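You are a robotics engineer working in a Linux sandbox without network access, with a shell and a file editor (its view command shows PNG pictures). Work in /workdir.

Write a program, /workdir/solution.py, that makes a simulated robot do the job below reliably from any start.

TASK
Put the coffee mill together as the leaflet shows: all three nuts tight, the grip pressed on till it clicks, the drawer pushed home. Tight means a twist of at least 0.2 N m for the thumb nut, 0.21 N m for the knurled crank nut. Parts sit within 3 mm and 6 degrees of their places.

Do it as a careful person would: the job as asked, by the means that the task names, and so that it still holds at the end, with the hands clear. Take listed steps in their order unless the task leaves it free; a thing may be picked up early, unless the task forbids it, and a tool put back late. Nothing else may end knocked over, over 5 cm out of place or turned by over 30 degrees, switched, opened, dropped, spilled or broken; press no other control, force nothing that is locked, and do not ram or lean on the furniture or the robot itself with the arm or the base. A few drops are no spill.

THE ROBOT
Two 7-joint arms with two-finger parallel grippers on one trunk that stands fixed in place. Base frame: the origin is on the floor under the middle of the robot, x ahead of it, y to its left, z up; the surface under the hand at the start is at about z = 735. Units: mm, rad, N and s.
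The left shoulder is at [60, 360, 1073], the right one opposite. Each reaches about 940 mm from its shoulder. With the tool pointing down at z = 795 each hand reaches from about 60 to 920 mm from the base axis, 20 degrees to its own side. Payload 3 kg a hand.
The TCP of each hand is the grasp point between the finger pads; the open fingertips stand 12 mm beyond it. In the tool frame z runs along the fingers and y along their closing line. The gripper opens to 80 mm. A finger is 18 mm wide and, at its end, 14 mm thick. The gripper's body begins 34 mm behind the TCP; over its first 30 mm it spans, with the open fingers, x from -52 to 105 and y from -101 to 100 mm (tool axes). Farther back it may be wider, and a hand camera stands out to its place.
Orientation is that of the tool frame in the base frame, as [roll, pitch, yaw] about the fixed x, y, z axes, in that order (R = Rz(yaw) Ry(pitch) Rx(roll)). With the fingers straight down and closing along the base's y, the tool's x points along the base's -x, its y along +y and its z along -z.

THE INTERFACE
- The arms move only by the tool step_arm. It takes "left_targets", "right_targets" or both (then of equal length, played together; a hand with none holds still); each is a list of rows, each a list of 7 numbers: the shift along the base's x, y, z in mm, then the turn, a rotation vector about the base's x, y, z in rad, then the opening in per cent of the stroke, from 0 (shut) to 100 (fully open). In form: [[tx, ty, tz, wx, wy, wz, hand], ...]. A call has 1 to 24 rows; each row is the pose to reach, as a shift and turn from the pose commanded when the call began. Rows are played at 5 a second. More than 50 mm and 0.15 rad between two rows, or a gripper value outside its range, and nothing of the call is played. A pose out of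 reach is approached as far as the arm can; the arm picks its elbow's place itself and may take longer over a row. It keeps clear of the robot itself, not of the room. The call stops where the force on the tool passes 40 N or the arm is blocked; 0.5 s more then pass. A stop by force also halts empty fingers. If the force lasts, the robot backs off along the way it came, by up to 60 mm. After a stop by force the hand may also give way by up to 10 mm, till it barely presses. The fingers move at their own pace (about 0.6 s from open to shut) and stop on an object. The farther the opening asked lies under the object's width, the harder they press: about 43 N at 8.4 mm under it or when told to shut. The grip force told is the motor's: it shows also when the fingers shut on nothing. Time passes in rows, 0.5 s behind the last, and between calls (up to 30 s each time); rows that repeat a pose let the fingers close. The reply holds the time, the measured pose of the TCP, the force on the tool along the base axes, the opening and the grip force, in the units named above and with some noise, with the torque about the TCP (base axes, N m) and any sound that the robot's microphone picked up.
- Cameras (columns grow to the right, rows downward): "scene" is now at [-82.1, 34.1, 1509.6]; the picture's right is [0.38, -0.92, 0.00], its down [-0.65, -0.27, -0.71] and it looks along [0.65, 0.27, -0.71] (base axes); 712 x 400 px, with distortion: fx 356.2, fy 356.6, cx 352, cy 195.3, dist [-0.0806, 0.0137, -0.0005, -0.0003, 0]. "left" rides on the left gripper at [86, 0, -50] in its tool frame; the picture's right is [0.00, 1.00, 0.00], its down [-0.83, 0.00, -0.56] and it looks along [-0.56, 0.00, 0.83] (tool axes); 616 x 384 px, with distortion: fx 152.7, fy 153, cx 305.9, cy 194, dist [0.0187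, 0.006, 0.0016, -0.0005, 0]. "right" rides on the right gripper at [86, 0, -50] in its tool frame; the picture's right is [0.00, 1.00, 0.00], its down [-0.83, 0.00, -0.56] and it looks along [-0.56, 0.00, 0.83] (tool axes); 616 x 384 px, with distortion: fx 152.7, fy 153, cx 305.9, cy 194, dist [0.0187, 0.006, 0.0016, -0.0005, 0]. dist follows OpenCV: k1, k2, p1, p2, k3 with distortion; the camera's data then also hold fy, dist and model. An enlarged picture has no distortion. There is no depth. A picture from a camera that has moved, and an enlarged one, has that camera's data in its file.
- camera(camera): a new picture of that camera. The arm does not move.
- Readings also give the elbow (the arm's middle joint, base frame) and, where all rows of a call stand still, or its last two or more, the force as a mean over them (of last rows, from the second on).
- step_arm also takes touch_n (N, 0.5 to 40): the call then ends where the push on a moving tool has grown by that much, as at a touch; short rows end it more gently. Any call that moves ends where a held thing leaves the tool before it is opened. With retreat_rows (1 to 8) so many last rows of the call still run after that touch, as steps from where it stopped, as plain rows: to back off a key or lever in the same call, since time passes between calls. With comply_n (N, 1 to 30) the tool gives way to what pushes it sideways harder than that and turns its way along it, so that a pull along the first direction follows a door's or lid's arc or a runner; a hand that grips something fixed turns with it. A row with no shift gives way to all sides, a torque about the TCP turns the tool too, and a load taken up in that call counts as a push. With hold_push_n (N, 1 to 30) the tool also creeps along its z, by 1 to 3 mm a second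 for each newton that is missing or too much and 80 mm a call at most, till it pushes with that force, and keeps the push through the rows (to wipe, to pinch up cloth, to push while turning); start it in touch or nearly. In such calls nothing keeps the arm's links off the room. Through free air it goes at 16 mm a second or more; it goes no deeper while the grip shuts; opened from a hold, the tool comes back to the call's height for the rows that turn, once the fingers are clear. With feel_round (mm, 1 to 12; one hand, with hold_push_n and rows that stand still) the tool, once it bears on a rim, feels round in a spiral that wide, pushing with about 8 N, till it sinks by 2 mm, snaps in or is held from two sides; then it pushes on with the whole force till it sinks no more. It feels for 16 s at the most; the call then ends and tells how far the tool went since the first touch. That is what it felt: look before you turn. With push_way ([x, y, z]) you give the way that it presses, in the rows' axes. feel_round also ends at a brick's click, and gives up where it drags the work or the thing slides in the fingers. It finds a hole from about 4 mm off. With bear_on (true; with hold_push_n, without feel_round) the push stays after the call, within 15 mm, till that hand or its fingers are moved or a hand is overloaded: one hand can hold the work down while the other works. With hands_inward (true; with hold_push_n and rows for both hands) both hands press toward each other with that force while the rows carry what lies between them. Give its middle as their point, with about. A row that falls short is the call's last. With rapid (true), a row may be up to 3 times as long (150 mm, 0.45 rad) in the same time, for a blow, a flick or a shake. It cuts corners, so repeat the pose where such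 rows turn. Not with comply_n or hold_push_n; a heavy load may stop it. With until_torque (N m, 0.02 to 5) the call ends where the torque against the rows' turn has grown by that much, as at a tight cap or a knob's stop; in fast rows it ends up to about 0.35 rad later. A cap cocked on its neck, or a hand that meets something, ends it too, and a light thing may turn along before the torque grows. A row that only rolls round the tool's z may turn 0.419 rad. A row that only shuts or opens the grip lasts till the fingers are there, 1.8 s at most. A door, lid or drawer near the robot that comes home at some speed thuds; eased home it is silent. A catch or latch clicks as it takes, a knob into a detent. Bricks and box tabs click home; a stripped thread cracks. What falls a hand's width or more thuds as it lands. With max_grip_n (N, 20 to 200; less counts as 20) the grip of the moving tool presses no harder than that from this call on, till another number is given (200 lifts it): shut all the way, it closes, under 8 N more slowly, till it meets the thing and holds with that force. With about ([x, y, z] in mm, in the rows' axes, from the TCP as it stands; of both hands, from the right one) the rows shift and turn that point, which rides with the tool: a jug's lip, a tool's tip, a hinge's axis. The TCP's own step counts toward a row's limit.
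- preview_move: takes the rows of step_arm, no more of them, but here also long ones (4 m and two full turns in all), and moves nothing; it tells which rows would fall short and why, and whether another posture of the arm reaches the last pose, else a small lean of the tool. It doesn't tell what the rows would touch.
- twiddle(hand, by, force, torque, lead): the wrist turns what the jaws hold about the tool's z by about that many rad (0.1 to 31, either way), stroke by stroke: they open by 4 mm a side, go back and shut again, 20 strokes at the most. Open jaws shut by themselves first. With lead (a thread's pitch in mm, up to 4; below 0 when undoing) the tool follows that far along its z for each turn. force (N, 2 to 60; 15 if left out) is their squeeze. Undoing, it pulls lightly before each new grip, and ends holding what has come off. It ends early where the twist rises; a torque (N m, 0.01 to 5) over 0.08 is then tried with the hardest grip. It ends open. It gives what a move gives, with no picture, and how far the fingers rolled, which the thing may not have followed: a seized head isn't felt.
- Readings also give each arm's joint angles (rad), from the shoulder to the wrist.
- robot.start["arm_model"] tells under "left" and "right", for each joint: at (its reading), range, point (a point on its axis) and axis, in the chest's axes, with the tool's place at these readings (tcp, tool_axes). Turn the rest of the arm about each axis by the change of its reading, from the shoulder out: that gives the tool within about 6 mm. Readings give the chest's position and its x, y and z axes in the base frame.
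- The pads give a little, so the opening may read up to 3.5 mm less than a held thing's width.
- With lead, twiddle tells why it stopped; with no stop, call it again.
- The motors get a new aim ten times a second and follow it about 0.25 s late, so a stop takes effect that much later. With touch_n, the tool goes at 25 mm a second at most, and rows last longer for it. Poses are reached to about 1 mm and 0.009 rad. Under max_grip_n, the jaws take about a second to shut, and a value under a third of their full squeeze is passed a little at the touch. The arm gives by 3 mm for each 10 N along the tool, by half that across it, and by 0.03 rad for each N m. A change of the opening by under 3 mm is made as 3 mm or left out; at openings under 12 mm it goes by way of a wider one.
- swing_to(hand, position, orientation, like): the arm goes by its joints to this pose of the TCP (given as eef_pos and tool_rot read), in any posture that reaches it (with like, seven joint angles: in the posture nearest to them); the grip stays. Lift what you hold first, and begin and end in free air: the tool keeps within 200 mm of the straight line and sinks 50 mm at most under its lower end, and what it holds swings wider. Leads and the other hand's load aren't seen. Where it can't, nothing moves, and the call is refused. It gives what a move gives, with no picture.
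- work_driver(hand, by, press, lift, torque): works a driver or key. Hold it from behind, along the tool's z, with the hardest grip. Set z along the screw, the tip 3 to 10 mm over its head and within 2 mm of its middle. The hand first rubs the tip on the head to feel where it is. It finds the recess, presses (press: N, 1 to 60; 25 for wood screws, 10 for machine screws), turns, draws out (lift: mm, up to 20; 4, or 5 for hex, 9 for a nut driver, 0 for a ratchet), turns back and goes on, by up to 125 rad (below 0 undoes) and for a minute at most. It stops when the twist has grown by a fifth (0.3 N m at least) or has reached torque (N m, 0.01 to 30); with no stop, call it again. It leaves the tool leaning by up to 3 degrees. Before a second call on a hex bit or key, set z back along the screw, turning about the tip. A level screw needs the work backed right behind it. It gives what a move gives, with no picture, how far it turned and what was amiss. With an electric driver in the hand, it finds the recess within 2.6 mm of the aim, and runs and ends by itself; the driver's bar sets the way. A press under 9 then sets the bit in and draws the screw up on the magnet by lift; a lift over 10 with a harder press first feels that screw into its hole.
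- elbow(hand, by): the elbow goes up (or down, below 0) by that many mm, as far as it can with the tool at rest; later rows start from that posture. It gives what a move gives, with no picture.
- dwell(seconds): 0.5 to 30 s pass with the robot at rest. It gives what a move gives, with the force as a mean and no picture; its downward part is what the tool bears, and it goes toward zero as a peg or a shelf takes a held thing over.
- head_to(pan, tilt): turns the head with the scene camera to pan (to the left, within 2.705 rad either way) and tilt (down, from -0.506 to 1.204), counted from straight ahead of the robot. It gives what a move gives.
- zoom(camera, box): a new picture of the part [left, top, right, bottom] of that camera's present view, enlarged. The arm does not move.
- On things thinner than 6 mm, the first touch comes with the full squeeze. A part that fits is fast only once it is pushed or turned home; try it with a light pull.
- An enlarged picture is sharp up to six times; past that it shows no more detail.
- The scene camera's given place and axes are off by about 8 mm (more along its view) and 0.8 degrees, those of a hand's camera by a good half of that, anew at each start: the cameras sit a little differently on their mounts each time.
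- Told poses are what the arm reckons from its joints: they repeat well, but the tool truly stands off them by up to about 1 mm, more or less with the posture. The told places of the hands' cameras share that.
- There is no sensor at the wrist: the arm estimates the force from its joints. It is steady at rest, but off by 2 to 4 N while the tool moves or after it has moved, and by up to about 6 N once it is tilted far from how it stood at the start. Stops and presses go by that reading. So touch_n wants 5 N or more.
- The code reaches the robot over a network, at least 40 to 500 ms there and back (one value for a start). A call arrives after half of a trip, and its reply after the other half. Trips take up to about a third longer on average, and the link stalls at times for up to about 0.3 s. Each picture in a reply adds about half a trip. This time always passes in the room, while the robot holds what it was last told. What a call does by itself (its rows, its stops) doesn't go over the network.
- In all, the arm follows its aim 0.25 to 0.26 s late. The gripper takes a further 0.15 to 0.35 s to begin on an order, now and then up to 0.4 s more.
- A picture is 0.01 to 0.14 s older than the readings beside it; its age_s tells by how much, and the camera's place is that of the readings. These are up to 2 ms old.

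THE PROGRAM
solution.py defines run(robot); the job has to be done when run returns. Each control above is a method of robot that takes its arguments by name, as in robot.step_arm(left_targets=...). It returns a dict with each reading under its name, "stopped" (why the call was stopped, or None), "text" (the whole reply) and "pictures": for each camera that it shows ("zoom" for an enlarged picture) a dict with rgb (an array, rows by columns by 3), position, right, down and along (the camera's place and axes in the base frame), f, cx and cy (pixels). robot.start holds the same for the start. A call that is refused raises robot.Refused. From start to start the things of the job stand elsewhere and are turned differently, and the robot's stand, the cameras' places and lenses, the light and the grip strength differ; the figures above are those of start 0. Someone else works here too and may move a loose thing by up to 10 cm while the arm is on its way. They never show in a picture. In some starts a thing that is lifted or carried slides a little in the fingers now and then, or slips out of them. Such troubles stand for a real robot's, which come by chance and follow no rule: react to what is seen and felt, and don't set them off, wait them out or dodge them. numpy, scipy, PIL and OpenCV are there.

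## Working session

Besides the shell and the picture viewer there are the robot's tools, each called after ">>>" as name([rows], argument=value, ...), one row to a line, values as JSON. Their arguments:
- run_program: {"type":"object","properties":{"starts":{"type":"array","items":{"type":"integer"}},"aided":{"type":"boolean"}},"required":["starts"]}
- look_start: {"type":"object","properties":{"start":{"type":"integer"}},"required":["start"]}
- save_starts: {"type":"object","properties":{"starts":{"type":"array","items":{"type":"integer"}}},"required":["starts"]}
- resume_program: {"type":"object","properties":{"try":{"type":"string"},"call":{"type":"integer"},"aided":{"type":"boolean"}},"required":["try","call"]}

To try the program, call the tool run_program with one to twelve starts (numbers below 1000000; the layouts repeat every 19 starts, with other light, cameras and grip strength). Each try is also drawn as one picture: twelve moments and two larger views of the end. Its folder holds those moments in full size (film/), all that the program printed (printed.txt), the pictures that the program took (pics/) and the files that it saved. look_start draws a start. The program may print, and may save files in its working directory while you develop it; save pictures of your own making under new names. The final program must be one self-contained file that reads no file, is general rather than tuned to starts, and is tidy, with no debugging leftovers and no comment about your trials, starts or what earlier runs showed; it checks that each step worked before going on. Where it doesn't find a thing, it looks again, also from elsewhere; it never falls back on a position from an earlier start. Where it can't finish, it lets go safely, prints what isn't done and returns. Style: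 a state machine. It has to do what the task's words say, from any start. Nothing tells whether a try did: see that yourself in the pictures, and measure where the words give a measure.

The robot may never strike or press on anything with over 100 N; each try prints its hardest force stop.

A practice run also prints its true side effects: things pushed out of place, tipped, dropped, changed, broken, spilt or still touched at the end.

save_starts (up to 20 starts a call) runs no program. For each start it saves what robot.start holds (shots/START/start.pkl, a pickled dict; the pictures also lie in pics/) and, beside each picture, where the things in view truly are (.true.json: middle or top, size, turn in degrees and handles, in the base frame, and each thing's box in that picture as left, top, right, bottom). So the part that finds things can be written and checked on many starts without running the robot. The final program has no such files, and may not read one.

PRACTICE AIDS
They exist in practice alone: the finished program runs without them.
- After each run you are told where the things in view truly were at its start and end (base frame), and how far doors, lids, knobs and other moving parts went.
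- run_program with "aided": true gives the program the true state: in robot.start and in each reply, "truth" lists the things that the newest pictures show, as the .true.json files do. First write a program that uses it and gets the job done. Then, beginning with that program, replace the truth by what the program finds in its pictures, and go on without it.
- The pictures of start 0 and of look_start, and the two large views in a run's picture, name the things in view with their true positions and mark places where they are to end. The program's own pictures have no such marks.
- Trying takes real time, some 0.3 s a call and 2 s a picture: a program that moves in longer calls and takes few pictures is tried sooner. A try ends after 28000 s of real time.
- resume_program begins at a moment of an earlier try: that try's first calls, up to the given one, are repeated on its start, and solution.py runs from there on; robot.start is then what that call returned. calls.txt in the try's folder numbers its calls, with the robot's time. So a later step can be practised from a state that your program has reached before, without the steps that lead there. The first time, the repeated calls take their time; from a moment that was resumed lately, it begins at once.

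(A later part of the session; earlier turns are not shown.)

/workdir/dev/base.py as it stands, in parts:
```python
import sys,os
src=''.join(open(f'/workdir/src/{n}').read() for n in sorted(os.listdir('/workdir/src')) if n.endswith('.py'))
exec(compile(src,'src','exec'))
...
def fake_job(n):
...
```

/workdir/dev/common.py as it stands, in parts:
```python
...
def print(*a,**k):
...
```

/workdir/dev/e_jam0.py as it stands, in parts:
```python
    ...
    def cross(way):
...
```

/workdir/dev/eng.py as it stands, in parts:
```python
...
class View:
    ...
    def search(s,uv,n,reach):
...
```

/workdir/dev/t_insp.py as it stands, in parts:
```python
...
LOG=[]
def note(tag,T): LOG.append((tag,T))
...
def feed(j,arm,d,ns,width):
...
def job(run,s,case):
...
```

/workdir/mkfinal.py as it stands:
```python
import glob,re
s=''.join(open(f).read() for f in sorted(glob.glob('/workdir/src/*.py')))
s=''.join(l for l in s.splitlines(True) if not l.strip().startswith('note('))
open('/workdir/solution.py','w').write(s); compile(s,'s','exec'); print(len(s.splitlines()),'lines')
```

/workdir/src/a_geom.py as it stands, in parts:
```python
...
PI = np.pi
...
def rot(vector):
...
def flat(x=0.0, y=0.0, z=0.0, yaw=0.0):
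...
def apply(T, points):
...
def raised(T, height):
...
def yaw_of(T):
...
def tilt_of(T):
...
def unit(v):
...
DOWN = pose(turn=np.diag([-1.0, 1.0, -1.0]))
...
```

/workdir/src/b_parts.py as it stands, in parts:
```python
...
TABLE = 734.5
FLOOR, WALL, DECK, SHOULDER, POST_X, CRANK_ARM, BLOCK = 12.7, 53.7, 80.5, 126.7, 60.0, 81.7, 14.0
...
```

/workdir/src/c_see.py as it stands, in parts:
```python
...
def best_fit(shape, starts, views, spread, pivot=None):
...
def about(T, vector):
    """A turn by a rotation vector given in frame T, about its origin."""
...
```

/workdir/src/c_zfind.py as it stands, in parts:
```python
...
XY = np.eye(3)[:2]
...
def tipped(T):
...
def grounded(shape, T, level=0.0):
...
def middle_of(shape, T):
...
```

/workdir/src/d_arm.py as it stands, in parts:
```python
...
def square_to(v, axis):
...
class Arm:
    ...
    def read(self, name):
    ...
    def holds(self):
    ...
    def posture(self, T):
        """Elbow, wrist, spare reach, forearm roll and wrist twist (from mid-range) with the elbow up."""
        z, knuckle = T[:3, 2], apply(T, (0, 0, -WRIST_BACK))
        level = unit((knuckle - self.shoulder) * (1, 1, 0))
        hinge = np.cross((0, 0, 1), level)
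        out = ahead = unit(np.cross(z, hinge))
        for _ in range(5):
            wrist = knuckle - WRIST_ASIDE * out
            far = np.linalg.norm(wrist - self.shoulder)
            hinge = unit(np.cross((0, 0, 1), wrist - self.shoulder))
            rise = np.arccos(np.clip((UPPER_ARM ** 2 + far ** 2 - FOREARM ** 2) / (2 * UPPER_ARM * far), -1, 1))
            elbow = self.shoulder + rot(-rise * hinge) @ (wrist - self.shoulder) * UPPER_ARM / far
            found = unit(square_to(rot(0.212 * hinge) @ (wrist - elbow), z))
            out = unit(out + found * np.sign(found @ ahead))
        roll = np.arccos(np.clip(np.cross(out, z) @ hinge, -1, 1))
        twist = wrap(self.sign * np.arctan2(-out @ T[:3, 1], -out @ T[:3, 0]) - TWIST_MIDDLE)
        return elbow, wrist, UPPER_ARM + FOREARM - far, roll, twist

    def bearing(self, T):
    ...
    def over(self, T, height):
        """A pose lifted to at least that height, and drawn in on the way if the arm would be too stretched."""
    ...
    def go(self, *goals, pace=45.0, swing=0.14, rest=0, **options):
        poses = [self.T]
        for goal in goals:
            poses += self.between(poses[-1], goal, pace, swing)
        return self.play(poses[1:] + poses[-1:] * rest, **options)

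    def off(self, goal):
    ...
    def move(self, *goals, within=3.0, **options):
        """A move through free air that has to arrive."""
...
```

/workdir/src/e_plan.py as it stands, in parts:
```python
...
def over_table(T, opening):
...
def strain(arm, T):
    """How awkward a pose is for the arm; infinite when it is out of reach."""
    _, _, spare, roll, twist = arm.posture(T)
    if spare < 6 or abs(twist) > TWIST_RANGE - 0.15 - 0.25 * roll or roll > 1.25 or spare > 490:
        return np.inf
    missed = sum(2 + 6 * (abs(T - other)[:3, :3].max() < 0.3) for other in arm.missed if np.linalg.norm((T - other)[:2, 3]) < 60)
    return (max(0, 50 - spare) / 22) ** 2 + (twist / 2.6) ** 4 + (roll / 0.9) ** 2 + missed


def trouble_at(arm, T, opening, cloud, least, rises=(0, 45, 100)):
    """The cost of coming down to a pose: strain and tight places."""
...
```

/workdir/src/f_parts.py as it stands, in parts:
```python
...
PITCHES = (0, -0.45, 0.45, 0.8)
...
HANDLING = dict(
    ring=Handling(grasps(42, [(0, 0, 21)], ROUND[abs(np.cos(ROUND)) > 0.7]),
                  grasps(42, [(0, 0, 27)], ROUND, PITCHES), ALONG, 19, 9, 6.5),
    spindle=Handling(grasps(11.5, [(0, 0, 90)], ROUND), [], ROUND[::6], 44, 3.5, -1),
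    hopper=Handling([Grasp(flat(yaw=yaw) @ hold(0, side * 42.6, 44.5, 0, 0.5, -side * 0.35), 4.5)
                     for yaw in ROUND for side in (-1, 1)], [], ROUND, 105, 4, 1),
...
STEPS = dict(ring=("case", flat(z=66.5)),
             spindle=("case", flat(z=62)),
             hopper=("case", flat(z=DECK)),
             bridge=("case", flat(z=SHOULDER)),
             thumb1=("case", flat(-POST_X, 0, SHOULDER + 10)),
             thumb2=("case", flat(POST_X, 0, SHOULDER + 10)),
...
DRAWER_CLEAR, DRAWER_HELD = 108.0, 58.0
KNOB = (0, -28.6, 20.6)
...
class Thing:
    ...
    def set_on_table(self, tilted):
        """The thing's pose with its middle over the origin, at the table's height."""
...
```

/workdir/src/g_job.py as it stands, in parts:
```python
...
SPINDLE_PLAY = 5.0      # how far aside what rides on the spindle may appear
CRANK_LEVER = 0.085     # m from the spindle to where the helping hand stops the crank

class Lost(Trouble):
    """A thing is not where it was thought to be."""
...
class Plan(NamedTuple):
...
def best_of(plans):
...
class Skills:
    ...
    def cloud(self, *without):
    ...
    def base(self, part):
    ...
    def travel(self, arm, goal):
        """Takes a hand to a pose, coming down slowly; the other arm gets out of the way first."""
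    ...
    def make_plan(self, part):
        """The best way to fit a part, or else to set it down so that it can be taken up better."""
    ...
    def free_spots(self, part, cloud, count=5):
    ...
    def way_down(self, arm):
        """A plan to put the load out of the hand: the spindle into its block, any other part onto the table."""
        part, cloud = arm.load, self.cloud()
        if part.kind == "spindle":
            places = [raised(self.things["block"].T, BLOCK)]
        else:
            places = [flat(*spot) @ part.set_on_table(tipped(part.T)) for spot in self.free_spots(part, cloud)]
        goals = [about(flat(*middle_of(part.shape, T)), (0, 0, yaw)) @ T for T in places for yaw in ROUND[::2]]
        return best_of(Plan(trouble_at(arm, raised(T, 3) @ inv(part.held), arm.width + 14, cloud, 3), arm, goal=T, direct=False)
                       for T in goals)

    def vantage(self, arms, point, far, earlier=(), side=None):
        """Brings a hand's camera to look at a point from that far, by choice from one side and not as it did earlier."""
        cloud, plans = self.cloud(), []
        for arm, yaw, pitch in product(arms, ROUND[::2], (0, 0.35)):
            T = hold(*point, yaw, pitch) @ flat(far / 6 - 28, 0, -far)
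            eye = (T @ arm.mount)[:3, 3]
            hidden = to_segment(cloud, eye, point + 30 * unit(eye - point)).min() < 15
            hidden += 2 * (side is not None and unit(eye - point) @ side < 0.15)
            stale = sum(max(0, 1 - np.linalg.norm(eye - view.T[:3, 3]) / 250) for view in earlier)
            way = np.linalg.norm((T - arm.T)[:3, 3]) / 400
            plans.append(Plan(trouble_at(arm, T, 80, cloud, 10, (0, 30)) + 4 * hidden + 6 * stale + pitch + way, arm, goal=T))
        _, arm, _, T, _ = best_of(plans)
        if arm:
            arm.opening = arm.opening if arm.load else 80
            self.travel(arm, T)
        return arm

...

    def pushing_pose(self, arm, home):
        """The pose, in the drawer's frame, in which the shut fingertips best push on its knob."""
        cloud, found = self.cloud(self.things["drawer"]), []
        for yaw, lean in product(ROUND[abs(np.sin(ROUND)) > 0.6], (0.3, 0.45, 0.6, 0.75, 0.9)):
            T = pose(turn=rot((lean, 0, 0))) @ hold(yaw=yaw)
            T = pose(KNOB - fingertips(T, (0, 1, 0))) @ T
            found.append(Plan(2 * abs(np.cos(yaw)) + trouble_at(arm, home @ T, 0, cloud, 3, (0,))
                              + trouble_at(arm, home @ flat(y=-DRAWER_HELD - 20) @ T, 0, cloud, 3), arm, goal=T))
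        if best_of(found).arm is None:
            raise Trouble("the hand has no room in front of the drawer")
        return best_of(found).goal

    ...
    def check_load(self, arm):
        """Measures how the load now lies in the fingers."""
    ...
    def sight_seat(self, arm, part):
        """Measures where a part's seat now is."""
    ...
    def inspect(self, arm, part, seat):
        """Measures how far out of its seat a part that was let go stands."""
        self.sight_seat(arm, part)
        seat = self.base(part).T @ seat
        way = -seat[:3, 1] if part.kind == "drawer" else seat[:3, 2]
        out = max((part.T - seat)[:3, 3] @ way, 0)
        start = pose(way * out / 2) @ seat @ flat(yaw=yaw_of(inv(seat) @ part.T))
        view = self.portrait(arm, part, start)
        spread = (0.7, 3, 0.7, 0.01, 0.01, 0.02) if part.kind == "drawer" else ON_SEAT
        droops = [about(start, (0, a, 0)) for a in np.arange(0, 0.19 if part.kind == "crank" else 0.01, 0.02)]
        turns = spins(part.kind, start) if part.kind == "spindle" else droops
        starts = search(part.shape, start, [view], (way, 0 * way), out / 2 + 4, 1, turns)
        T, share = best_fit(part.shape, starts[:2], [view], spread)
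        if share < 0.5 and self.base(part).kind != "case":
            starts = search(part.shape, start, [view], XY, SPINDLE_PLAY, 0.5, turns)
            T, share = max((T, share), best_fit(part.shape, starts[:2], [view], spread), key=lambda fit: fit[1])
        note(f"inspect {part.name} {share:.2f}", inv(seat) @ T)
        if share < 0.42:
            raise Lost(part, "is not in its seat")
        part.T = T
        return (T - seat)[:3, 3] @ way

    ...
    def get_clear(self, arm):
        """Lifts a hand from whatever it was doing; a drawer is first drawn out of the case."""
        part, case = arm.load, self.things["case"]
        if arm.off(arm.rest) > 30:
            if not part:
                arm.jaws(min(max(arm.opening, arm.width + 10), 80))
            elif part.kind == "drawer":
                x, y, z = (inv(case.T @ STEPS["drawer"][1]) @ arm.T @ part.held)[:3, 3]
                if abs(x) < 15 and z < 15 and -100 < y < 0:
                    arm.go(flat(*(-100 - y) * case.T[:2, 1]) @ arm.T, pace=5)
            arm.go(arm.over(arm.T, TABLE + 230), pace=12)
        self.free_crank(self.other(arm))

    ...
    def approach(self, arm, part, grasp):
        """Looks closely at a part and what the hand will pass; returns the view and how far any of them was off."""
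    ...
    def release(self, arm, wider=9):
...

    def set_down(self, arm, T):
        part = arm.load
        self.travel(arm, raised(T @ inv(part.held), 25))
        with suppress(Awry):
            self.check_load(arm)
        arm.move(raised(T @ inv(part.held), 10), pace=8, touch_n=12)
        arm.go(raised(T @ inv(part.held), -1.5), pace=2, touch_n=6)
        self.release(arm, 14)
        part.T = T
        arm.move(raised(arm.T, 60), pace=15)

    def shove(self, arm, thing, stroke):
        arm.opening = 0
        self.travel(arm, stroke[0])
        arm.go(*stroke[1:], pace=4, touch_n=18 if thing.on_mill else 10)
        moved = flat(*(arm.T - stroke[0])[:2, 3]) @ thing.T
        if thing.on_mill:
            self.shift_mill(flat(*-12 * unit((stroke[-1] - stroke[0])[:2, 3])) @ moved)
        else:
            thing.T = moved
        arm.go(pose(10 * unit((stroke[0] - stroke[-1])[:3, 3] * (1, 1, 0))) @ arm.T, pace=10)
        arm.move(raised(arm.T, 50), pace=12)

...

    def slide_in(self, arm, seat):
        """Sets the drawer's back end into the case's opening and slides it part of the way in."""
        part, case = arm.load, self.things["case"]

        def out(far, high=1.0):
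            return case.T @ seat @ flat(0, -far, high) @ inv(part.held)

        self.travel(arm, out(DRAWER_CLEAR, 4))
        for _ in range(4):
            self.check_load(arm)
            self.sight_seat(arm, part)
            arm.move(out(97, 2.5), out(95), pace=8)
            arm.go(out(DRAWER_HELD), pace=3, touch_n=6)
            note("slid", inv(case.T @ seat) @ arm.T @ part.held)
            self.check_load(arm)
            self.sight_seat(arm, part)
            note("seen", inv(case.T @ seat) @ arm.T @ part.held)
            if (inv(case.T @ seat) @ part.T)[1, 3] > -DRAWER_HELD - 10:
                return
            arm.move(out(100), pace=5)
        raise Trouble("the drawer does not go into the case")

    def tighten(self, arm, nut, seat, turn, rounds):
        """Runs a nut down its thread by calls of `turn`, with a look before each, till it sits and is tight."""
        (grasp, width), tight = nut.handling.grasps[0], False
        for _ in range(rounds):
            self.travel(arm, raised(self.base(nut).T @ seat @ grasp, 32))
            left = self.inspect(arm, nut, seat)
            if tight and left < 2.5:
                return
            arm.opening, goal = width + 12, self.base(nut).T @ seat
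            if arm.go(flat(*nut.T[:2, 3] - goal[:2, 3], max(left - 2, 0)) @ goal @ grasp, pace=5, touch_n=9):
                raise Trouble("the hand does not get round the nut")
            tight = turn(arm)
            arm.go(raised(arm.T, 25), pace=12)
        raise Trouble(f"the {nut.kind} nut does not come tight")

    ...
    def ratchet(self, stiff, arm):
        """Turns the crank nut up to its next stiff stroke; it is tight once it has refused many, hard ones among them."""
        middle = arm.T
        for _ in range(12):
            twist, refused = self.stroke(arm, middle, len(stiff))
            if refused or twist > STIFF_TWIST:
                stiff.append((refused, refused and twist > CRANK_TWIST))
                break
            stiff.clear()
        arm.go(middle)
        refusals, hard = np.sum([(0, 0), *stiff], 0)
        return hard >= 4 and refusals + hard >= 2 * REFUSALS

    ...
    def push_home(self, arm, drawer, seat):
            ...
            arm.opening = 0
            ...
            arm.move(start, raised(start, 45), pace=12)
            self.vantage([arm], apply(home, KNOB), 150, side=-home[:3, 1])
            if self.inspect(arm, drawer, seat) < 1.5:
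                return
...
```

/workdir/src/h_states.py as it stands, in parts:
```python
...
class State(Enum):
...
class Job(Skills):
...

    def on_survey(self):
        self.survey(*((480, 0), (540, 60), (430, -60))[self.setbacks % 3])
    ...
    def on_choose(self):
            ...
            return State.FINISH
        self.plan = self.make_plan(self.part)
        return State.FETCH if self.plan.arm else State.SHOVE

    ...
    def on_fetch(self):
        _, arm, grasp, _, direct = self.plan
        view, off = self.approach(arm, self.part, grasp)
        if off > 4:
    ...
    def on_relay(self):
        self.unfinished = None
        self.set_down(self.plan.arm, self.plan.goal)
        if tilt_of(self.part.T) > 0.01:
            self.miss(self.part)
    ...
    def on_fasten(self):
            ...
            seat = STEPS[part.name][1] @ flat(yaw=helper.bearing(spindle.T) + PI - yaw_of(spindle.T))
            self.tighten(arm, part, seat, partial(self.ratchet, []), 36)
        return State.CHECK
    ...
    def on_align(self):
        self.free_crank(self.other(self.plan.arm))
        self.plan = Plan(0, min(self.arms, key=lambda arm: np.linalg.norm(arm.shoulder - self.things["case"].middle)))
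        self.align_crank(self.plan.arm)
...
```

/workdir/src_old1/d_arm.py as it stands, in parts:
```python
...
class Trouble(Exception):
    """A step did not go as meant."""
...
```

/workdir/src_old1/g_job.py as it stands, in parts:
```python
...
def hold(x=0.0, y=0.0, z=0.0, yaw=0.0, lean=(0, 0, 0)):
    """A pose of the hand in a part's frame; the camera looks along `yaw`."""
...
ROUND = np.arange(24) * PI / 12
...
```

View /tmp/m91.png

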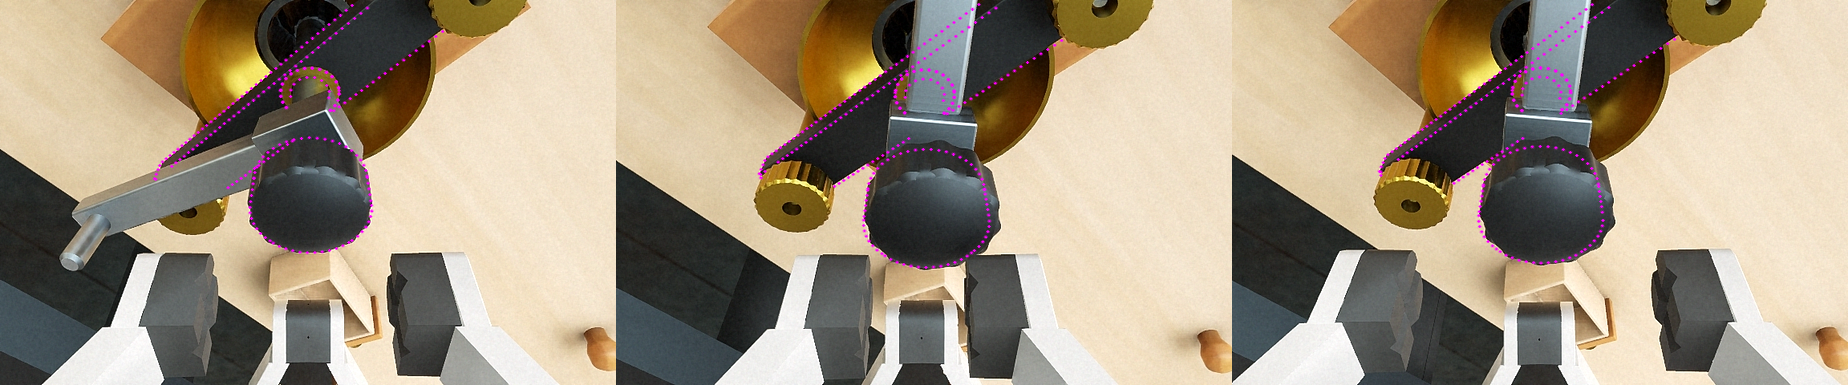

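View /tmp/m88.png

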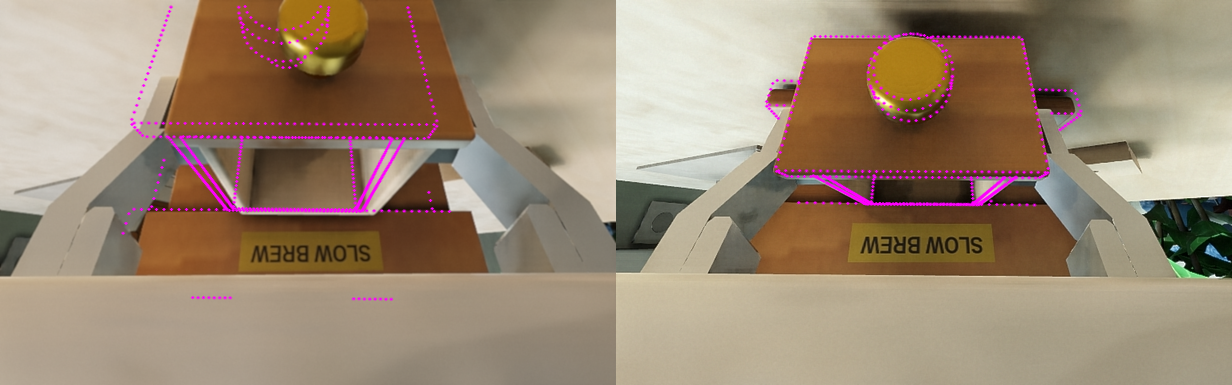

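```bash
cd /workdir; cat dev/sub.py; sed -n 20,31p src/b_parts.py; grep -n -A4 "drawer=" src/b_parts.py; cat > /tmp/ed.py <<'E'
import re
def sub(f,*pairs):
    p='/workdir/src/'+f; s=open(p).read()
    for a,b in pairs:
        assert s.count(a)==1,(f,a,s.count(a)); s=s.replace(a,b)
    open(p,'w').write(s)
def block(f,a,b):
    s=open('/workdir/src/'+f).read(); i=s.index(a); return s[i:s.index(b,i)]
sub('d_arm.py',
 ('spare reach, forearm roll and wrist twist (from mid-range) with the elbow up.','spare reach, forearm roll, wrist twist (from mid-range) and wrist bend with the elbow up.'),
 ('''            found = unit(square_to(rot(0.212 * hinge) @ (wrist - elbow), z))
''','''            forearm = unit(rot(0.212 * hinge) @ (wrist - elbow))
            found = unit(square_to(forearm, z))
'''),
 ('FOREARM - far, roll, twist\n','FOREARM - far, roll, twist, np.arcsin(np.clip(np.cross(forearm, z) @ hinge, -1, 1))\n'),
 ('''        for goal in goals:
            poses +=''','''        for goal in goals:
            if over_table(goal, 0) < -3:
                raise Trouble(f"the {self.side} hand would meet the table")
            poses +='''))
sub('e_plan.py',
 ('spare, roll, twist = arm','spare, roll, twist, bend = arm'),
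 ('(roll / 0.9) ** 2 + missed','(roll / 0.9) ** 2 + (min(0, bend + 0.35) / 0.08) ** 2 + missed'))
g='g_job.py'
sub(g,
 ('CRANK_LEVER = 0.085 ','SPINDLE_FOOT = 8.0      # how much higher the spindle stands with its foot beside the bearing\nCRANK_LEVER = 0.085 '),
 (block(g,'''        if part.kind == "spindle":
            places = [raised(''','    def vantage'),'''        if part.kind == "spindle":
            choices = [[raised(self.things["block"].T, BLOCK)]]
        else:
            spots = list(self.free_spots(part, cloud))
            askew = sorted((grounded(part.shape, hold(pitch=pitch) @ part.held, TABLE) for pitch in PITCHES), key=tilt_of)
            choices = [[flat(*spot) @ T for spot in spots] for T in (part.set_on_table(tipped(part.T)), *askew)]
        for places in choices:
            goals = [about(flat(*middle_of(part.shape, T)), (0, 0, yaw)) @ T for T in places for yaw in ROUND[::2]]
            plan = best_of(Plan(trouble_at(arm, raised(T, 3) @ inv(part.held), arm.width + 14, cloud, 3), arm, goal=T, direct=False)
                           for T in goals)
            if plan.arm:
                break
        return plan

    def drawn_out(self, T):
        """How far the drawer stands out of the case in this pose; infinite when it is not in line with it."""
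        T = inv(self.things["case"].T @ STEPS["drawer"][1]) @ T
        x, y, z = T[:3, 3]
        return -y if abs(x) < 15 and y < 5 and z < 15 and abs(yaw_of(T)) < 0.3 else np.inf

'''),
 (block(g,'    def set_down','    def shove('),'''    def set_down(self, arm, T):
        """Lowers the load till it touches and lets go; tells whether it came down where it should."""
        part = arm.load
        goal, rise = T @ inv(part.held), 20 + part.radius
        self.travel(arm, raised(goal, rise))
        with suppress(Awry):
            self.check_load(arm)
        if np.isfinite(trouble_at(arm, raised(T, 3) @ inv(part.held), arm.width + 14, self.cloud(), 2)):
            goal = T @ inv(part.held)
        arm.go(raised(goal, rise), raised(goal, 10), pace=8, touch_n=12)
        if not arm.holds():
            raise Lost(part, "has left the fingers")
        arm.go(raised(goal, -1.5), pace=2, touch_n=6)
        self.release(arm, 14)
        landed, part.T = part.cloud, T
        arm.move(raised(arm.T, 60), pace=15)
        return abs(landed - part.cloud).max() < 8

'''),
 (block(g,'    def slide_in','    def tighten'),'''    def slide_in(self, arm, seat):
        """Slides the drawer part of the way into the case; where it catches, it is tried again a little aside."""
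        part, case = arm.load, self.things["case"]

        def out(far, high, aside=0.0):
            return case.T @ seat @ flat(aside, -far, high) @ inv(part.held)

        def look():
            self.check_load(arm)
            if part.held[0, 1] > 0:     # seen from behind its knob, the drawer hides the mill
                self.sight_seat(arm, part)

        def entered():
            return self.drawn_out(arm.T @ part.held) < DRAWER_HELD + 10

        self.travel(arm, out(DRAWER_CLEAR, 4))
        for high in (1.0, 2.2, 0.0):
            look()
            arm.move(out(97, 2.5), pace=8, swing=0.04, touch_n=12)
            for aside in (0, -0.8, 0.8, -1.6, 1.6, -2.4, 2.4):
                arm.move(out(95, high, aside), pace=5)
                arm.go(out(DRAWER_HELD, high, aside), pace=3, touch_n=6)
                if entered():
                    break
            look()
            if entered():
                return
            arm.move(out(100, high), pace=5)
        raise Lost(case, "does not take the drawer")

'''),
 (block(g,'''                x, y, z = (inv(case.T @ STEPS["drawer"][1]) @ arm.T''','            arm.go(arm.over(arm.T, TABLE + 230)'),
 '''                far = self.drawn_out(arm.T @ part.held)
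                if far < 100:
                    arm.go(flat(*(far - 100) * case.T[:2, 1]) @ arm.T, pace=5)
'''),
 ('flat(yaw=yaw_of(inv(seat) @ part.T))\n','flat(yaw=0 if part.kind == "drawer" else yaw_of(inv(seat) @ part.T))\n'),
 ('''        note(f"inspect {part.name}''','''        if share < 0.5 and part.kind == "knurled":
            lifts = [flat(z=SPINDLE_FOOT + thread - out / 2) for thread in (0, 2, 4, 6)]
            lifted = best_fit(part.shape, search(part.shape, start, [view], XY, SPINDLE_PLAY, 0.5, lifts)[:3], [view], spread)
            note(f"lifted {share:.2f} {lifted[1]:.2f}", inv(seat) @ lifted[0])
            if lifted[1] > max(share + 0.1, 0.5):
                T, share = lifted
        note(f"inspect {part.name}'''),
 ('''            tight = turn(arm)
''','''            if left > SPINDLE_FOOT - 0.5:   # turned about its proper axis, a lifted spindle can drop back
                arm.go(raised(goal, left - 3) @ grasp, pace=2)
            tight = turn(arm)
'''),
 ('''            self.vantage([arm], apply(home, KNOB), 150, side=-home[:3, 1])
''','''            self.face_front(arm)
'''),
 ('''    def pushing_pose(''','''    def face_front(self, arm):
        """Brings a hand's camera to look at the mill's front."""
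        home = self.things["case"].T @ STEPS["drawer"][1]
        return self.vantage([arm], apply(home, KNOB), 150, side=-home[:3, 1])

    def pushing_pose('''))
sub('h_states.py',
 ('''        self.plan = self.make_plan(self.part)
''','''        if self.part.kind == "drawer" and self.drawn_out(self.part.T) < 85:
            self.plan, self.unfinished = Plan(0, self.nearer_arm(), goal=STEPS["drawer"][1]), State.FASTEN
            return State.FASTEN
        self.plan = self.make_plan(self.part)
'''),
 ('''        view, off = self.approach(''','''        if direct and self.part.kind == "drawer" and self.face_front(arm):
            self.sight_seat(arm, self.part)
        view, off = self.approach('''),
 ('''        self.set_down(self.plan.arm, self.plan.goal)
        if tilt_of(self.part.T) > 0.01:''','''        if not self.set_down(self.plan.arm, self.plan.goal) or tilt_of(self.part.T) > 0.01:'''),
 ('Plan(0, min(self.arms, key=lambda arm: np.linalg.norm(arm.shoulder - self.things["case"].middle)))','Plan(0, self.nearer_arm())'),
 ('''    def on_survey(self):''','''    def nearer_arm(self):
        return min(self.arms, key=lambda arm: np.linalg.norm(arm.shoulder - self.things["case"].middle))

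    def on_survey(self):'''))
E
python3 /tmp/ed.py; cat > /tmp/t91.py <<'E'
exec(open('/workdir/dev/t_insp.py').read().split("if __name__")[0])
for run,s,case,side,pairs,h in(('072',91,(670,399,-179.7),0,(555,576),6),('070',74,(664,-118,-14),1,(456,468,472),6),('070',72,(667,394,-176),0,(1173,1185,1198,1201,1268,1280,1292,1295),0)):
    j,d=job(run,s,case); arm=j.arms[side]; nut=j.things['knurled']
    for n in pairs:
        feed(j,arm,d,(n,n+1),41); nut.T=raised(j.base(nut).T@STEPS['knurled'][1],h); LOG.clear()
        try: j.inspect(arm,nut,STEPS['knurled'][1])
        except Trouble as e: print(e)
        print(s,n,[(t,T[:3,3].round(1).tolist()) for t,T in LOG])
E
cat > /tmp/t89.py <<'E'
exec(open('/workdir/dev/base.py').read())
import time
j=fake_job(89); arm=j.arms[0]; case=j.things['case']; case.T=flat(607,484,TABLE,np.radians(-89))
for name in STEPS:
    th=j.things[name]; th.T=j.base(th).T@STEPS[name][1]; th.on_mill=name!='drawer'
home=case.T@STEPS['drawer'][1]; P=j.pushing_pose(arm,home); print('push lean',tilt_of(P@DOWN),np.round(arm.posture(home@flat(y=-72)@P)[2:],2))
print(j.drawn_out(home@flat(y=-58)),j.drawn_out(home@flat(y=-58,yaw=2)),{n:round(t.radius) for n,t in j.things.items()})
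j.top=np.array([(350,-300),(850,-300),(850,800),(350,800)],float); dr=j.things['drawer']; arm.load=dr
for g in HANDLING['drawer'].grasps: print('held01',inv(g.T)[0,1].round(2),'over',over_table(home@flat(y=-95)@g.T,0).round(1),over_table(flat(z=TABLE)@g.T,0).round(1))
for sw in (0,-0.5,0.5):
    dr.held=inv(hold(0,12,30,PI/2,-0.2+sw)); dr.T=home; t=time.time(); p=j.way_down(arm); print(sw,round(p.cost,1),p.arm and round(tilt_of(p.goal),2),round(time.time()-t,1))
E
(timeout 50 python3 /tmp/t91.py > /tmp/o91 2>&1 & timeout 40 python3 /tmp/t89.py; wait); cat /tmp/o91; sed -n '440,500p' runs/072_start91/calls.txt | awk '{printf "%s%.1f ", ($4=="step_arm"?"":$4), $2-p; p=$2}'; sed -n '/def vantage/,/def mill_shift/p' src/g_job.py; grep -n -B1 -A12 "def hand_shape" src/*.py | cut -d- -f3-
```

```text
def sub(f,*pairs):
    s=open('/workdir/src/'+f).read()
    for a,b in pairs:
        assert s.count(a)==1,(f,a,s.count(a)); s=s.replace(a,b)
    open('/workdir/src/'+f,'w').write(s)
def between(f,a,b):
    s=open('/workdir/src/'+f).read(); i=s.index(a); return s[i:s.index(b,i)]
        return np.vstack([segment(*[(u, 0, 0) + v * self.SLOPE for u, v in line], 2 * gap) for line in lines])


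SHAPES = dict(
    case=Solid(
        Solid(Box(78.8, 64.8, (0, FLOOR)), Box(65.9, WALL, (FLOOR, 52.4)), Box(73.9, 57.8, (52.4, DECK)),
              *[Placed(Turned([(6.4, DECK), (6.4, SHOULDER), (3, SHOULDER), (3, 146.3), (2, 147.3)]), flat(x))
                for x in (-POST_X, POST_X)],
              holes=[Box(29.6, (-WALL, 41), (FLOOR, 52.4)), Box(28.5, 4.6, (66, DECK)),
                     Turned([(16.5, 52.4), (16.5, 66), (21.6, 66), (21.6, DECK)])]),
        Solid(Box(20, 8.4, (54, 62.3)), holes=[rod(4.6, 54, 62.3)])),
    ring=Solid(rod(21, 0, 27), Box(27.6, 3.6, (0, 13)), holes=[Turned([(14.5, 0), (17.2, 27)])]),
47:    drawer=Solid(Box(28.3, (0, 91.4), (0, 37.5)), Box(32.7, (-8.4, 0), (0.5, 38.6)),
48-                 Placed(Turned([(5, 8.4), (5, 15.6), (9.5, 19.5), (9.5, 26.4), (8, 28.6)]),
49-                        pose((0, 0, 20.6), rot((PI / 2, 0, 0)))),
50-                 holes=[Box(25.4, (3.1, 88), (2.6, 37.5))]))
51-
push lean 0.3000000000000005 [429.47   0.37   0.73  -0.31]
57.99999999999994 inf {'case': 126, 'ring': 37, 'spindle': 66, 'hopper': 67, 'bridge': 72, 'crank': 53, 'drawer': 71, 'thumb1': 20, 'thumb2': 20, 'knurled': 23, 'grip': 28, 'block': 50}
held01 -0.98 over 29.2 16.5
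held01 -0.94 over 28.3 15.6
held01 0.85 over 27.8 15.1
held01 0.8 over 27.7 15.0
held01 0.7 over 27.9 15.2
0 0.0 0.0 0.6
-0.5 0.2 0.25 0.9
0.5 0.0 0.0 0.8
91 555 [('lifted 0.41 0.75', [-5.5, -4.6, 14.3]), ('inspect knurled 0.75', [-5.5, -4.6, 14.3])]
91 576 [('lifted 0.44 0.75', [-5.3, -4.3, 14.2]), ('inspect knurled 0.75', [-5.3, -4.3, 14.2])]
74 456 [('inspect knurled 0.66', [-3.8, -2.2, 3.5])]
74 468 [('inspect knurled 0.65', [-3.5, -1.1, 3.7])]
74 472 [('inspect knurled 0.61', [-2.5, -2.9, 3.4])]
72 1173 [('inspect knurled 0.66', [-0.9, 0.5, 1.1])]
72 1185 [('inspect knurled 0.69', [-0.8, 0.7, 1.5])]
72 1198 [('inspect knurled 0.54', [0.1, -0.2, 2.3])]
72 1201 [('inspect knurled 0.89', [0.4, 0.4, 0.4])]
72 1268 [('inspect knurled 0.65', [-0.8, 0.2, -0.1])]
72 1280 [('inspect knurled 0.68', [-0.6, 0.6, 1.4])]
72 1292 [('inspect knurled 0.54', [1.1, 0.5, 2.5])]
72 1295 [('inspect knurled 0.89', [0.6, 0.5, 0.5])]
1031.8 swing_to3.8 2.0 1.7 1.8 5.1 zoom0.1 zoom0.7 2.9 1.7 1.0 1.0 1.7 1.6 1.1 2.4 1.2 1.1 1.6 1.7 1.6 2.4 1.3 1.0 1.6 1.7 1.9 2.4 1.2 1.1 1.6 1.7 2.0 2.5 1.2 1.0 1.7 1.6 1.9 2.6 1.4 1.1 1.7 1.7 2.1 2.6 1.2 1.1 1.6 1.7 2.5 2.4 1.9 1.6 1.5 4.4 2.5 4.7 2.2 4.1 zoom0.1     def vantage(self, arms, point, far, earlier=(), side=None):
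        """Brings a hand's camera to look at a point from that far, by choice from one side and not as it did earlier."""
        cloud, plans = self.cloud(), []
        for arm, yaw, pitch in product(arms, ROUND[::2], (0, 0.35)):
            T = hold(*point, yaw, pitch) @ flat(far / 6 - 28, 0, -far)
            eye = (T @ arm.mount)[:3, 3]
            hidden = to_segment(cloud, eye, point + 30 * unit(eye - point)).min() < 15
            hidden += 2 * (side is not None and unit(eye - point) @ side < 0.15)
            stale = sum(max(0, 1 - np.linalg.norm(eye - view.T[:3, 3]) / 250) for view in earlier)
            way = np.linalg.norm((T - arm.T)[:3, 3]) / 400
            plans.append(Plan(trouble_at(arm, T, 80, cloud, 10, (0, 30)) + 4 * hidden + 6 * stale + pitch + way, arm, goal=T))
        _, arm, _, T, _ = best_of(plans)
        if arm:
            arm.opening = arm.opening if arm.load else 80
            self.travel(arm, T)
        return arm

    def mill_shift(self, helper):

src/b_parts.py:53:def hand_shape(opening):
    """The gripper in its tool frame."""
    half = opening / 2
    fingers = [Box(width, sorted((side * (half + near), side * (half + far))), z)
               for side in (-1, 1)
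               for width, near, far, z in ((9, 0, 14.5, (-5.5, 12)), (10, 7, 20, (-14, -5.5)),
                                           (10.5, 12, 26.5, (-24, -14)), (10.5, 8, 26.5, (-34, -24)))]
    return Solid(*fingers, Box(21, 102, (-60, -34)), Box(31, 104, (-105, -60)), Box((-52, -21), 16, (-80, -37)),
                 Box((68, 106), 15, (-78, -37)), Box((21, 70), 9, (-105, -62)), Box(46, 104, (-160, -98)))


SHAPES["helper"] = hand_shape(0)
SHAPES["stand"] = Solid(SHAPES["block"], Placed(SHAPES["spindle"], flat(z=BLOCK)))
```

```bash
cd /workdir; python3 - <<'E'
exec(open('dev/sub.py').read())
sub('g_job.py',('for high in (1.0, 2.2, 0.0):','for high in (1.0, 2.8, -0.5):'),('(0, -0.8, 0.8, -1.6, 1.6, -2.4, 2.4)','(0, -1.4, 1.4, -2.8, 2.8)'))
import glob
for d in sorted(glob.glob('runs/072_start*'))+['runs/070_start74']:
    L=[l.split() for l in open(d+'/calls.txt') if l[0].isdigit() or l.split()[0].isdigit()]
    t=[float(l[1]) for l in L]; n=[l[3] for l in L]
    tw=max(i for i,x in enumerate(n) if x=='twiddle'); i=n.index('swing_to',tw); i=n.index('zoom',i)+3
    k=n.index('zoom',i); dt=[round(t[m]-t[m-1],1) for m in range(i,k)]
    print(d[-2:],'shut',dt[1::6],'open',dt[5::6])
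E
python3 mkfinal.py; python3 -m pyflakes solution.py 2>&1 | head; python3 -c "import solution"; grep -c "note(" solution.py
```

```text
74 shut [2.1, 1.5, 1.6, 1.5, 2.0, 1.5, 1.4, 1.4, 1.5, 1.4, 1.4, 1.4, 1.4] open [1.4, 1.4, 1.2, 1.2, 1.2, 1.4, 1.5, 1.5, 1.4, 1.4, 1.8, 2.1]
84 shut [1.3, 1.3, 1.3, 1.8, 1.1, 1.3, 1.3, 1.4, 1.3, 1.3, 1.3, 1.3, 1.4] open [1.3, 1.7, 2.2, 2.5, 1.8, 2.0, 1.6, 2.1, 1.8, 2.2, 2.2, 1.7]
85 shut [1.4, 1.3, 1.8, 1.3, 1.3, 1.3, 1.4, 1.5, 1.4, 1.4, 1.4, 1.4, 1.3] open [1.4, 1.1, 1.4, 1.3, 1.1, 1.2, 1.3, 1.7, 1.5, 2.0, 2.2, 1.4]
86 shut [1.2, 1.2, 1.0, 1.2, 1.2, 1.2, 1.7, 1.2, 1.2, 1.2, 1.7, 1.1, 1.1] open [1.1, 1.0, 1.2, 1.0, 1.2, 1.0, 1.0, 1.0, 1.2, 1.4, 1.4, 1.5]
87 shut [1.2, 1.2, 1.4, 1.6, 1.4, 1.4, 1.4, 2.1, 1.5, 1.3, 1.4, 1.4, 1.4] open [1.5, 1.4, 1.2, 1.4, 1.4, 1.2, 1.2, 1.5, 1.3, 1.2, 1.2, 1.2]
88 shut [1.9, 1.7, 1.1, 1.2, 1.2, 1.3, 1.0, 1.1, 1.0, 1.2, 1.1, 1.7, 1.2] open [1.1, 1.0, 1.0, 1.1, 1.1, 1.1, 0.9, 1.2, 1.1, 1.1, 1.4, 1.1]
89 shut [1.3, 1.1, 1.8, 1.4, 1.4, 1.3, 1.4, 2.0, 1.3, 1.3, 1.3, 2.0, 1.4] open [1.4, 1.3, 1.4, 1.3, 2.0, 1.1, 1.1, 1.1, 1.2, 1.4, 1.4, 1.3]
90 shut [1.3, 1.2, 1.1, 1.3, 1.7, 1.3] open [1.1, 1.2, 1.3, 1.2, 1.2]
91 shut [1.0, 1.2, 1.3, 1.2, 1.2, 1.4, 1.2, 1.9, 2.2] open [1.1, 1.6, 1.9, 2.0, 1.9, 2.1, 2.5, 2.5]
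92 shut [5.0] open []
93 shut [1.2, 1.2, 1.3, 1.1, 1.2, 1.2, 1.2, 1.1, 1.0, 1.0, 1.2, 1.2, 1.1] open [1.0, 1.1, 1.5, 1.4, 2.0, 1.4, 1.5, 1.8, 1.4, 1.2, 1.2, 1.1]
94 shut [1.3, 1.3, 1.3, 1.3, 1.8, 1.3] open [1.3, 1.3, 1.3, 1.1, 1.1]
74 shut [1.6, 1.4, 1.3, 1.2, 1.9, 1.5, 1.4, 1.4, 1.4, 1.4, 1.4, 1.5, 1.4] open [1.4, 1.4, 1.4, 1.2, 1.5, 1.3, 1.3, 1.4, 1.3, 1.2, 1.4, 1.4]
2186 lines
python3.13: No module named pyflakes
0
```

```bash
cd /workdir; python3 - <<'E'
exec(open('dev/sub.py').read())
sub('g_job.py',('''        middle = arm.T
        for _ in range(12):
''','''        middle, nut = arm.T, self.things["knurled"]
        wobbly = (inv(self.base(nut).T @ STEPS["knurled"][1]) @ nut.T)[2, 3] > 4
        for _ in range(5 if wobbly else 12):
'''))
sub('h_states.py',('partial(self.ratchet, []), 36)','partial(self.ratchet, []), 42)'))
E
python3 mkfinal.py; python3 -c "import solution"; cp solution.py final_v5.py; cp -r src src_old12
```

```text
2187 lines
```

>>> run_program(starts=[106,107,108,110])

```text
start 106: the program ran to its end; ended at 1565 s after 827 calls; force stops 0; side effects: none; picture: runs/074_start106/film.png
truly, at the start (base frame, mm): coffee mill case middle [524.0, 401.0, 808.0], turned 176.0 degrees; ring burr middle [561.0, 647.0, 748.0], turned -58.0 degrees; burr spindle middle [581.0, 528.0, 804.0], turned -93.0 degrees; brass mill hopper middle [730.0, 454.0, 757.0], turned -11.0 degrees; bearing bridge middle [460.0, 674.0, 740.0], turned -83.0 degrees; mill crank middle [629.0, 287.0, 748.0], turned 3.0 degrees; wooden mill drawer middle [726.0, -96.0, 754.0], turned 35.0 degrees; thumb nut middle [638.0, 184.0, 742.0], turned -81.0 degrees; thumb nut middle [456.0, 142.0, 742.0], turned 102.0 degrees; knurled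 crank nut middle [693.0, 148.0, 745.0], turned -164.0 degrees; crank grip middle [696.0, 340.0, 752.0], turned 69.0 degrees; table up button middle [395.0, -60.0, 692.0], slid to -0.0 (shut 0.0, open 2.0); spindle block middle [581.0, 528.0, 742.0], turned -93.0 degrees; table down button middle [395.0, -103.0, 692.0], slid to -0.0 (shut 0.0, open 2.0)
truly, at the end (base frame, mm): coffee mill case middle [524.0, 398.0, 808.0], turned 177.0 degrees; ring burr middle [524.0, 398.0, 814.0], turned -3.0 degrees; burr spindle middle [523.0, 399.0, 852.0], turned -105.0 degrees; brass mill hopper middle [523.0, 398.0, 837.0], turned -44.0 degrees; bearing bridge middle [523.0, 398.0, 866.0], turned -3.0 degrees; mill crank middle [483.0, 401.0, 904.0], turned 177.0 degrees; wooden mill drawer middle [525.0, 420.0, 766.0], turned 177.0 degrees; thumb nut middle [584.0, 395.0, 878.0], turned -69.0 degrees; thumb nut middle [464.0, 401.0, 878.0], turned 133.0 degrees; knurled crank nut middle [522.0, 399.0, 913.0], turned -2.0 degrees; crank grip middle [440.0, 403.0, 916.0], turned 92.0 degrees
truly, parts that move: table up button slides from 0 (shut) to 2 (open) mm: -0 at the start, -0 to -0 on the way, -0 at the end; table down button slides from 0 (shut) to 2 (open) mm: -0 at the start, -0 to -0 on the way, -0 at the end; sit-stand table top slides from 0 (shut) to 400 (open) mm: -0 at the start, -0 to -0 on the way, -0 at the end
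The mill is put together.

start 107: the program ran to its end; ended at 1493 s after 819 calls; force stops 0; side effects: none; picture: runs/074_start107/film.png
truly, at the start (base frame, mm): coffee mill case middle [642.0, 372.0, 808.0], turned -39.0 degrees; ring burr middle [466.0, 427.0, 748.0], turned 26.0 degrees; burr spindle middle [565.0, 532.0, 804.0], turned -90.0 degrees; brass mill hopper middle [683.0, 698.0, 757.0], turned 73.0 degrees; bearing bridge middle [493.0, 704.0, 740.0], turned 134.0 degrees; mill crank middle [503.0, 116.0, 748.0], turned 149.0 degrees; wooden mill drawer middle [721.0, 132.0, 754.0], turned 106.0 degrees; thumb nut middle [500.0, 9.0, 742.0], turned 15.0 degrees; thumb nut middle [483.0, -81.0, 742.0], turned 148.0 degrees; knurled crank nut middle [565.0, 207.0, 745.0], turned -123.0 degrees; crank grip middle [593.0, 86.0, 752.0], turned -61.0 degrees; table up button middle [395.0, -60.0, 692.0], slid to -0.0 (shut 0.0, open 2.0); table down button middle [395.0, -103.0, 692.0], slid to -0.0 (shut 0.0, open 2.0); spindle block middle [565.0, 532.0, 742.0], turned -90.0 degrees
truly, at the end (base frame, mm): coffee mill case middle [641.0, 371.0, 808.0], turned -40.0 degrees; ring burr middle [641.0, 371.0, 814.0], turned -40.0 degrees; burr spindle middle [641.0, 371.0, 852.0], turned -143.0 degrees; brass mill hopper middle [641.0, 372.0, 837.0], turned 47.0 degrees; bearing bridge middle [641.0, 372.0, 866.0], turned 140.0 degrees; mill crank middle [672.0, 346.0, 904.0], turned -39.0 degrees; wooden mill drawer middle [626.0, 354.0, 766.0], turned -40.0 degrees; thumb nut middle [595.0, 409.0, 878.0], turned 87.0 degrees; thumb nut middle [687.0, 332.0, 878.0], turned 153.0 degrees; knurled crank nut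 middle [642.0, 371.0, 913.0], turned 63.0 degrees; crank grip middle [705.0, 319.0, 916.0], turned -34.0 degrees
truly, parts that move: table up button slides from 0 (shut) to 2 (open) mm: -0 at the start, -0 to -0 on the way, -0 at the end; table down button slides from 0 (shut) to 2 (open) mm: -0 at the start, -0 to -0 on the way, -0 at the end; sit-stand table top slides from 0 (shut) to 400 (open) mm: -0 at the start, -0 to -0 on the way, -0 at the end
fetch: the hopper is not where it was
The mill is put together.

start 108: the program ran to its end; ended at 1615 s after 873 calls; force stops 0; side effects: none; picture: runs/074_start108/film.png
truly, at the start (base frame, mm): coffee mill case middle [618.0, 496.0, 808.0], turned -87.0 degrees; ring burr middle [494.0, 522.0, 748.0], turned -89.0 degrees; burr spindle middle [595.0, 732.0, 804.0], turned -88.0 degrees; brass mill hopper middle [479.0, 829.0, 757.0], turned 2.0 degrees; bearing bridge middle [482.0, 693.0, 740.0], turned 91.0 degrees; mill crank middle [643.0, 343.0, 748.0], turned 60.0 degrees; wooden mill drawer middle [591.0, 118.0, 754.0], turned -166.0 degrees; thumb nut middle [580.0, 635.0, 742.0], turned 73.0 degrees; thumb nut middle [396.0, 50.0, 742.0], turned 7.0 degrees; knurled crank nut middle [472.0, 282.0, 745.0], turned -27.0 degrees; crank grip middle [426.0, 455.0, 752.0], turned 43.0 degrees; table down button middle [345.0, 47.0, 692.0], slid to -0.0 (shut 0.0, open 2.0); table up button middle [345.0, 90.0, 692.0], slid to -0.0 (shut 0.0, open 2.0)
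truly, at the end (base frame, mm): coffee mill case middle [606.0, 480.0, 808.0], turned -87.0 degrees; ring burr middle [606.0, 481.0, 814.0], turned 94.0 degrees; burr spindle middle [605.0, 480.0, 852.0], turned -101.0 degrees; brass mill hopper middle [605.0, 481.0, 837.0], turned -83.0 degrees; bearing bridge middle [605.0, 481.0, 866.0], turned 93.0 degrees; mill crank middle [607.0, 440.0, 904.0], turned -88.0 degrees; wooden mill drawer middle [584.0, 479.0, 766.0], turned -87.0 degrees; thumb nut middle [603.0, 540.0, 878.0], turned 51.0 degrees; thumb nut middle [609.0, 420.0, 878.0], turned 48.0 degrees; knurled crank nut middle [605.0, 480.0, 913.0], turned 144.0 degrees; crank grip middle [609.0, 398.0, 917.0], turned 29.0 degrees
truly, parts that move: table down button slides from 0 (shut) to 2 (open) mm: -0 at the start, -0 to -0 on the way, -0 at the end; table up button slides from 0 (shut) to 2 (open) mm: -0 at the start, -0 to -0 on the way, -0 at the end; sit-stand table top slides from 0 (shut) to 400 (open) mm: -0 at the start, -0 to -0 on the way, -0 at the end
relay: the left arm did not arrive (stopped in row 3 (left hand): the held thing left the tool; the commanded pose is now the measured one)
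fit: the left arm did not arrive (stopped in row 8 (left hand): the held thing left the tool; the commanded pose is now the measured one)
shove: the thumb is out of reach
The mill is put together.

start 110: the program ran to its end; ended at 1606 s after 861 calls; force stops 0; side effects: none; picture: runs/074_start110/film.png
truly, at the start (base frame, mm): coffee mill case middle [668.0, 395.0, 808.0], turned -177.0 degrees; ring burr middle [679.0, 266.0, 748.0], turned 179.0 degrees; burr spindle middle [578.0, 525.0, 804.0], turned -100.0 degrees; brass mill hopper middle [501.0, 712.0, 757.0], turned 153.0 degrees; bearing bridge middle [492.0, 462.0, 740.0], turned 98.0 degrees; mill crank middle [632.0, 30.0, 748.0], turned -121.0 degrees; wooden mill drawer middle [495.0, 148.0, 754.0], turned -12.0 degrees; thumb nut middle [709.0, 206.0, 742.0], turned -49.0 degrees; thumb nut middle [482.0, 290.0, 742.0], turned 22.0 degrees; knurled crank nut middle [821.0, -23.0, 745.0], turned 74.0 degrees; crank grip middle [660.0, -82.0, 752.0], turned 55.0 degrees; spindle block middle [578.0, 525.0, 742.0], turned -100.0 degrees; table up button middle [395.0, -60.0, 692.0], slid to -0.0 (shut 0.0, open 2.0); table down button middle [395.0, -103.0, 692.0], slid to -0.0 (shut 0.0, open 2.0)
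truly, at the end (base frame, mm): coffee mill case middle [668.0, 394.0, 808.0], turned -176.0 degrees; ring burr middle [668.0, 394.0, 814.0], turned 3.0 degrees; burr spindle middle [667.0, 393.0, 852.0], turned -97.0 degrees; brass mill hopper middle [668.0, 394.0, 837.0], turned 142.0 degrees; bearing bridge middle [667.0, 394.0, 866.0], turned -176.0 degrees; mill crank middle [626.0, 390.0, 904.0], turned -175.0 degrees; wooden mill drawer middle [667.0, 416.0, 766.0], turned -176.0 degrees; thumb nut middle [608.0, 390.0, 878.0], turned -43.0 degrees; thumb nut middle [728.0, 398.0, 878.0], turned 27.0 degrees; knurled crank nut middle [665.0, 393.0, 913.0], turned -120.0 degrees; crank grip middle [584.0, 386.0, 915.0], turned 95.0 degrees
truly, parts that move: table up button slides from 0 (shut) to 2 (open) mm: -0 at the start, -0 to -0 on the way, -0 at the end; table down button slides from 0 (shut) to 2 (open) mm: -0 at the start, -0 to -0 on the way, -0 at the end; sit-stand table top slides from 0 (shut) to 400 (open) mm: -0 at the start, -0 to -0 on the way, -0 at the end
The mill is put together.
```

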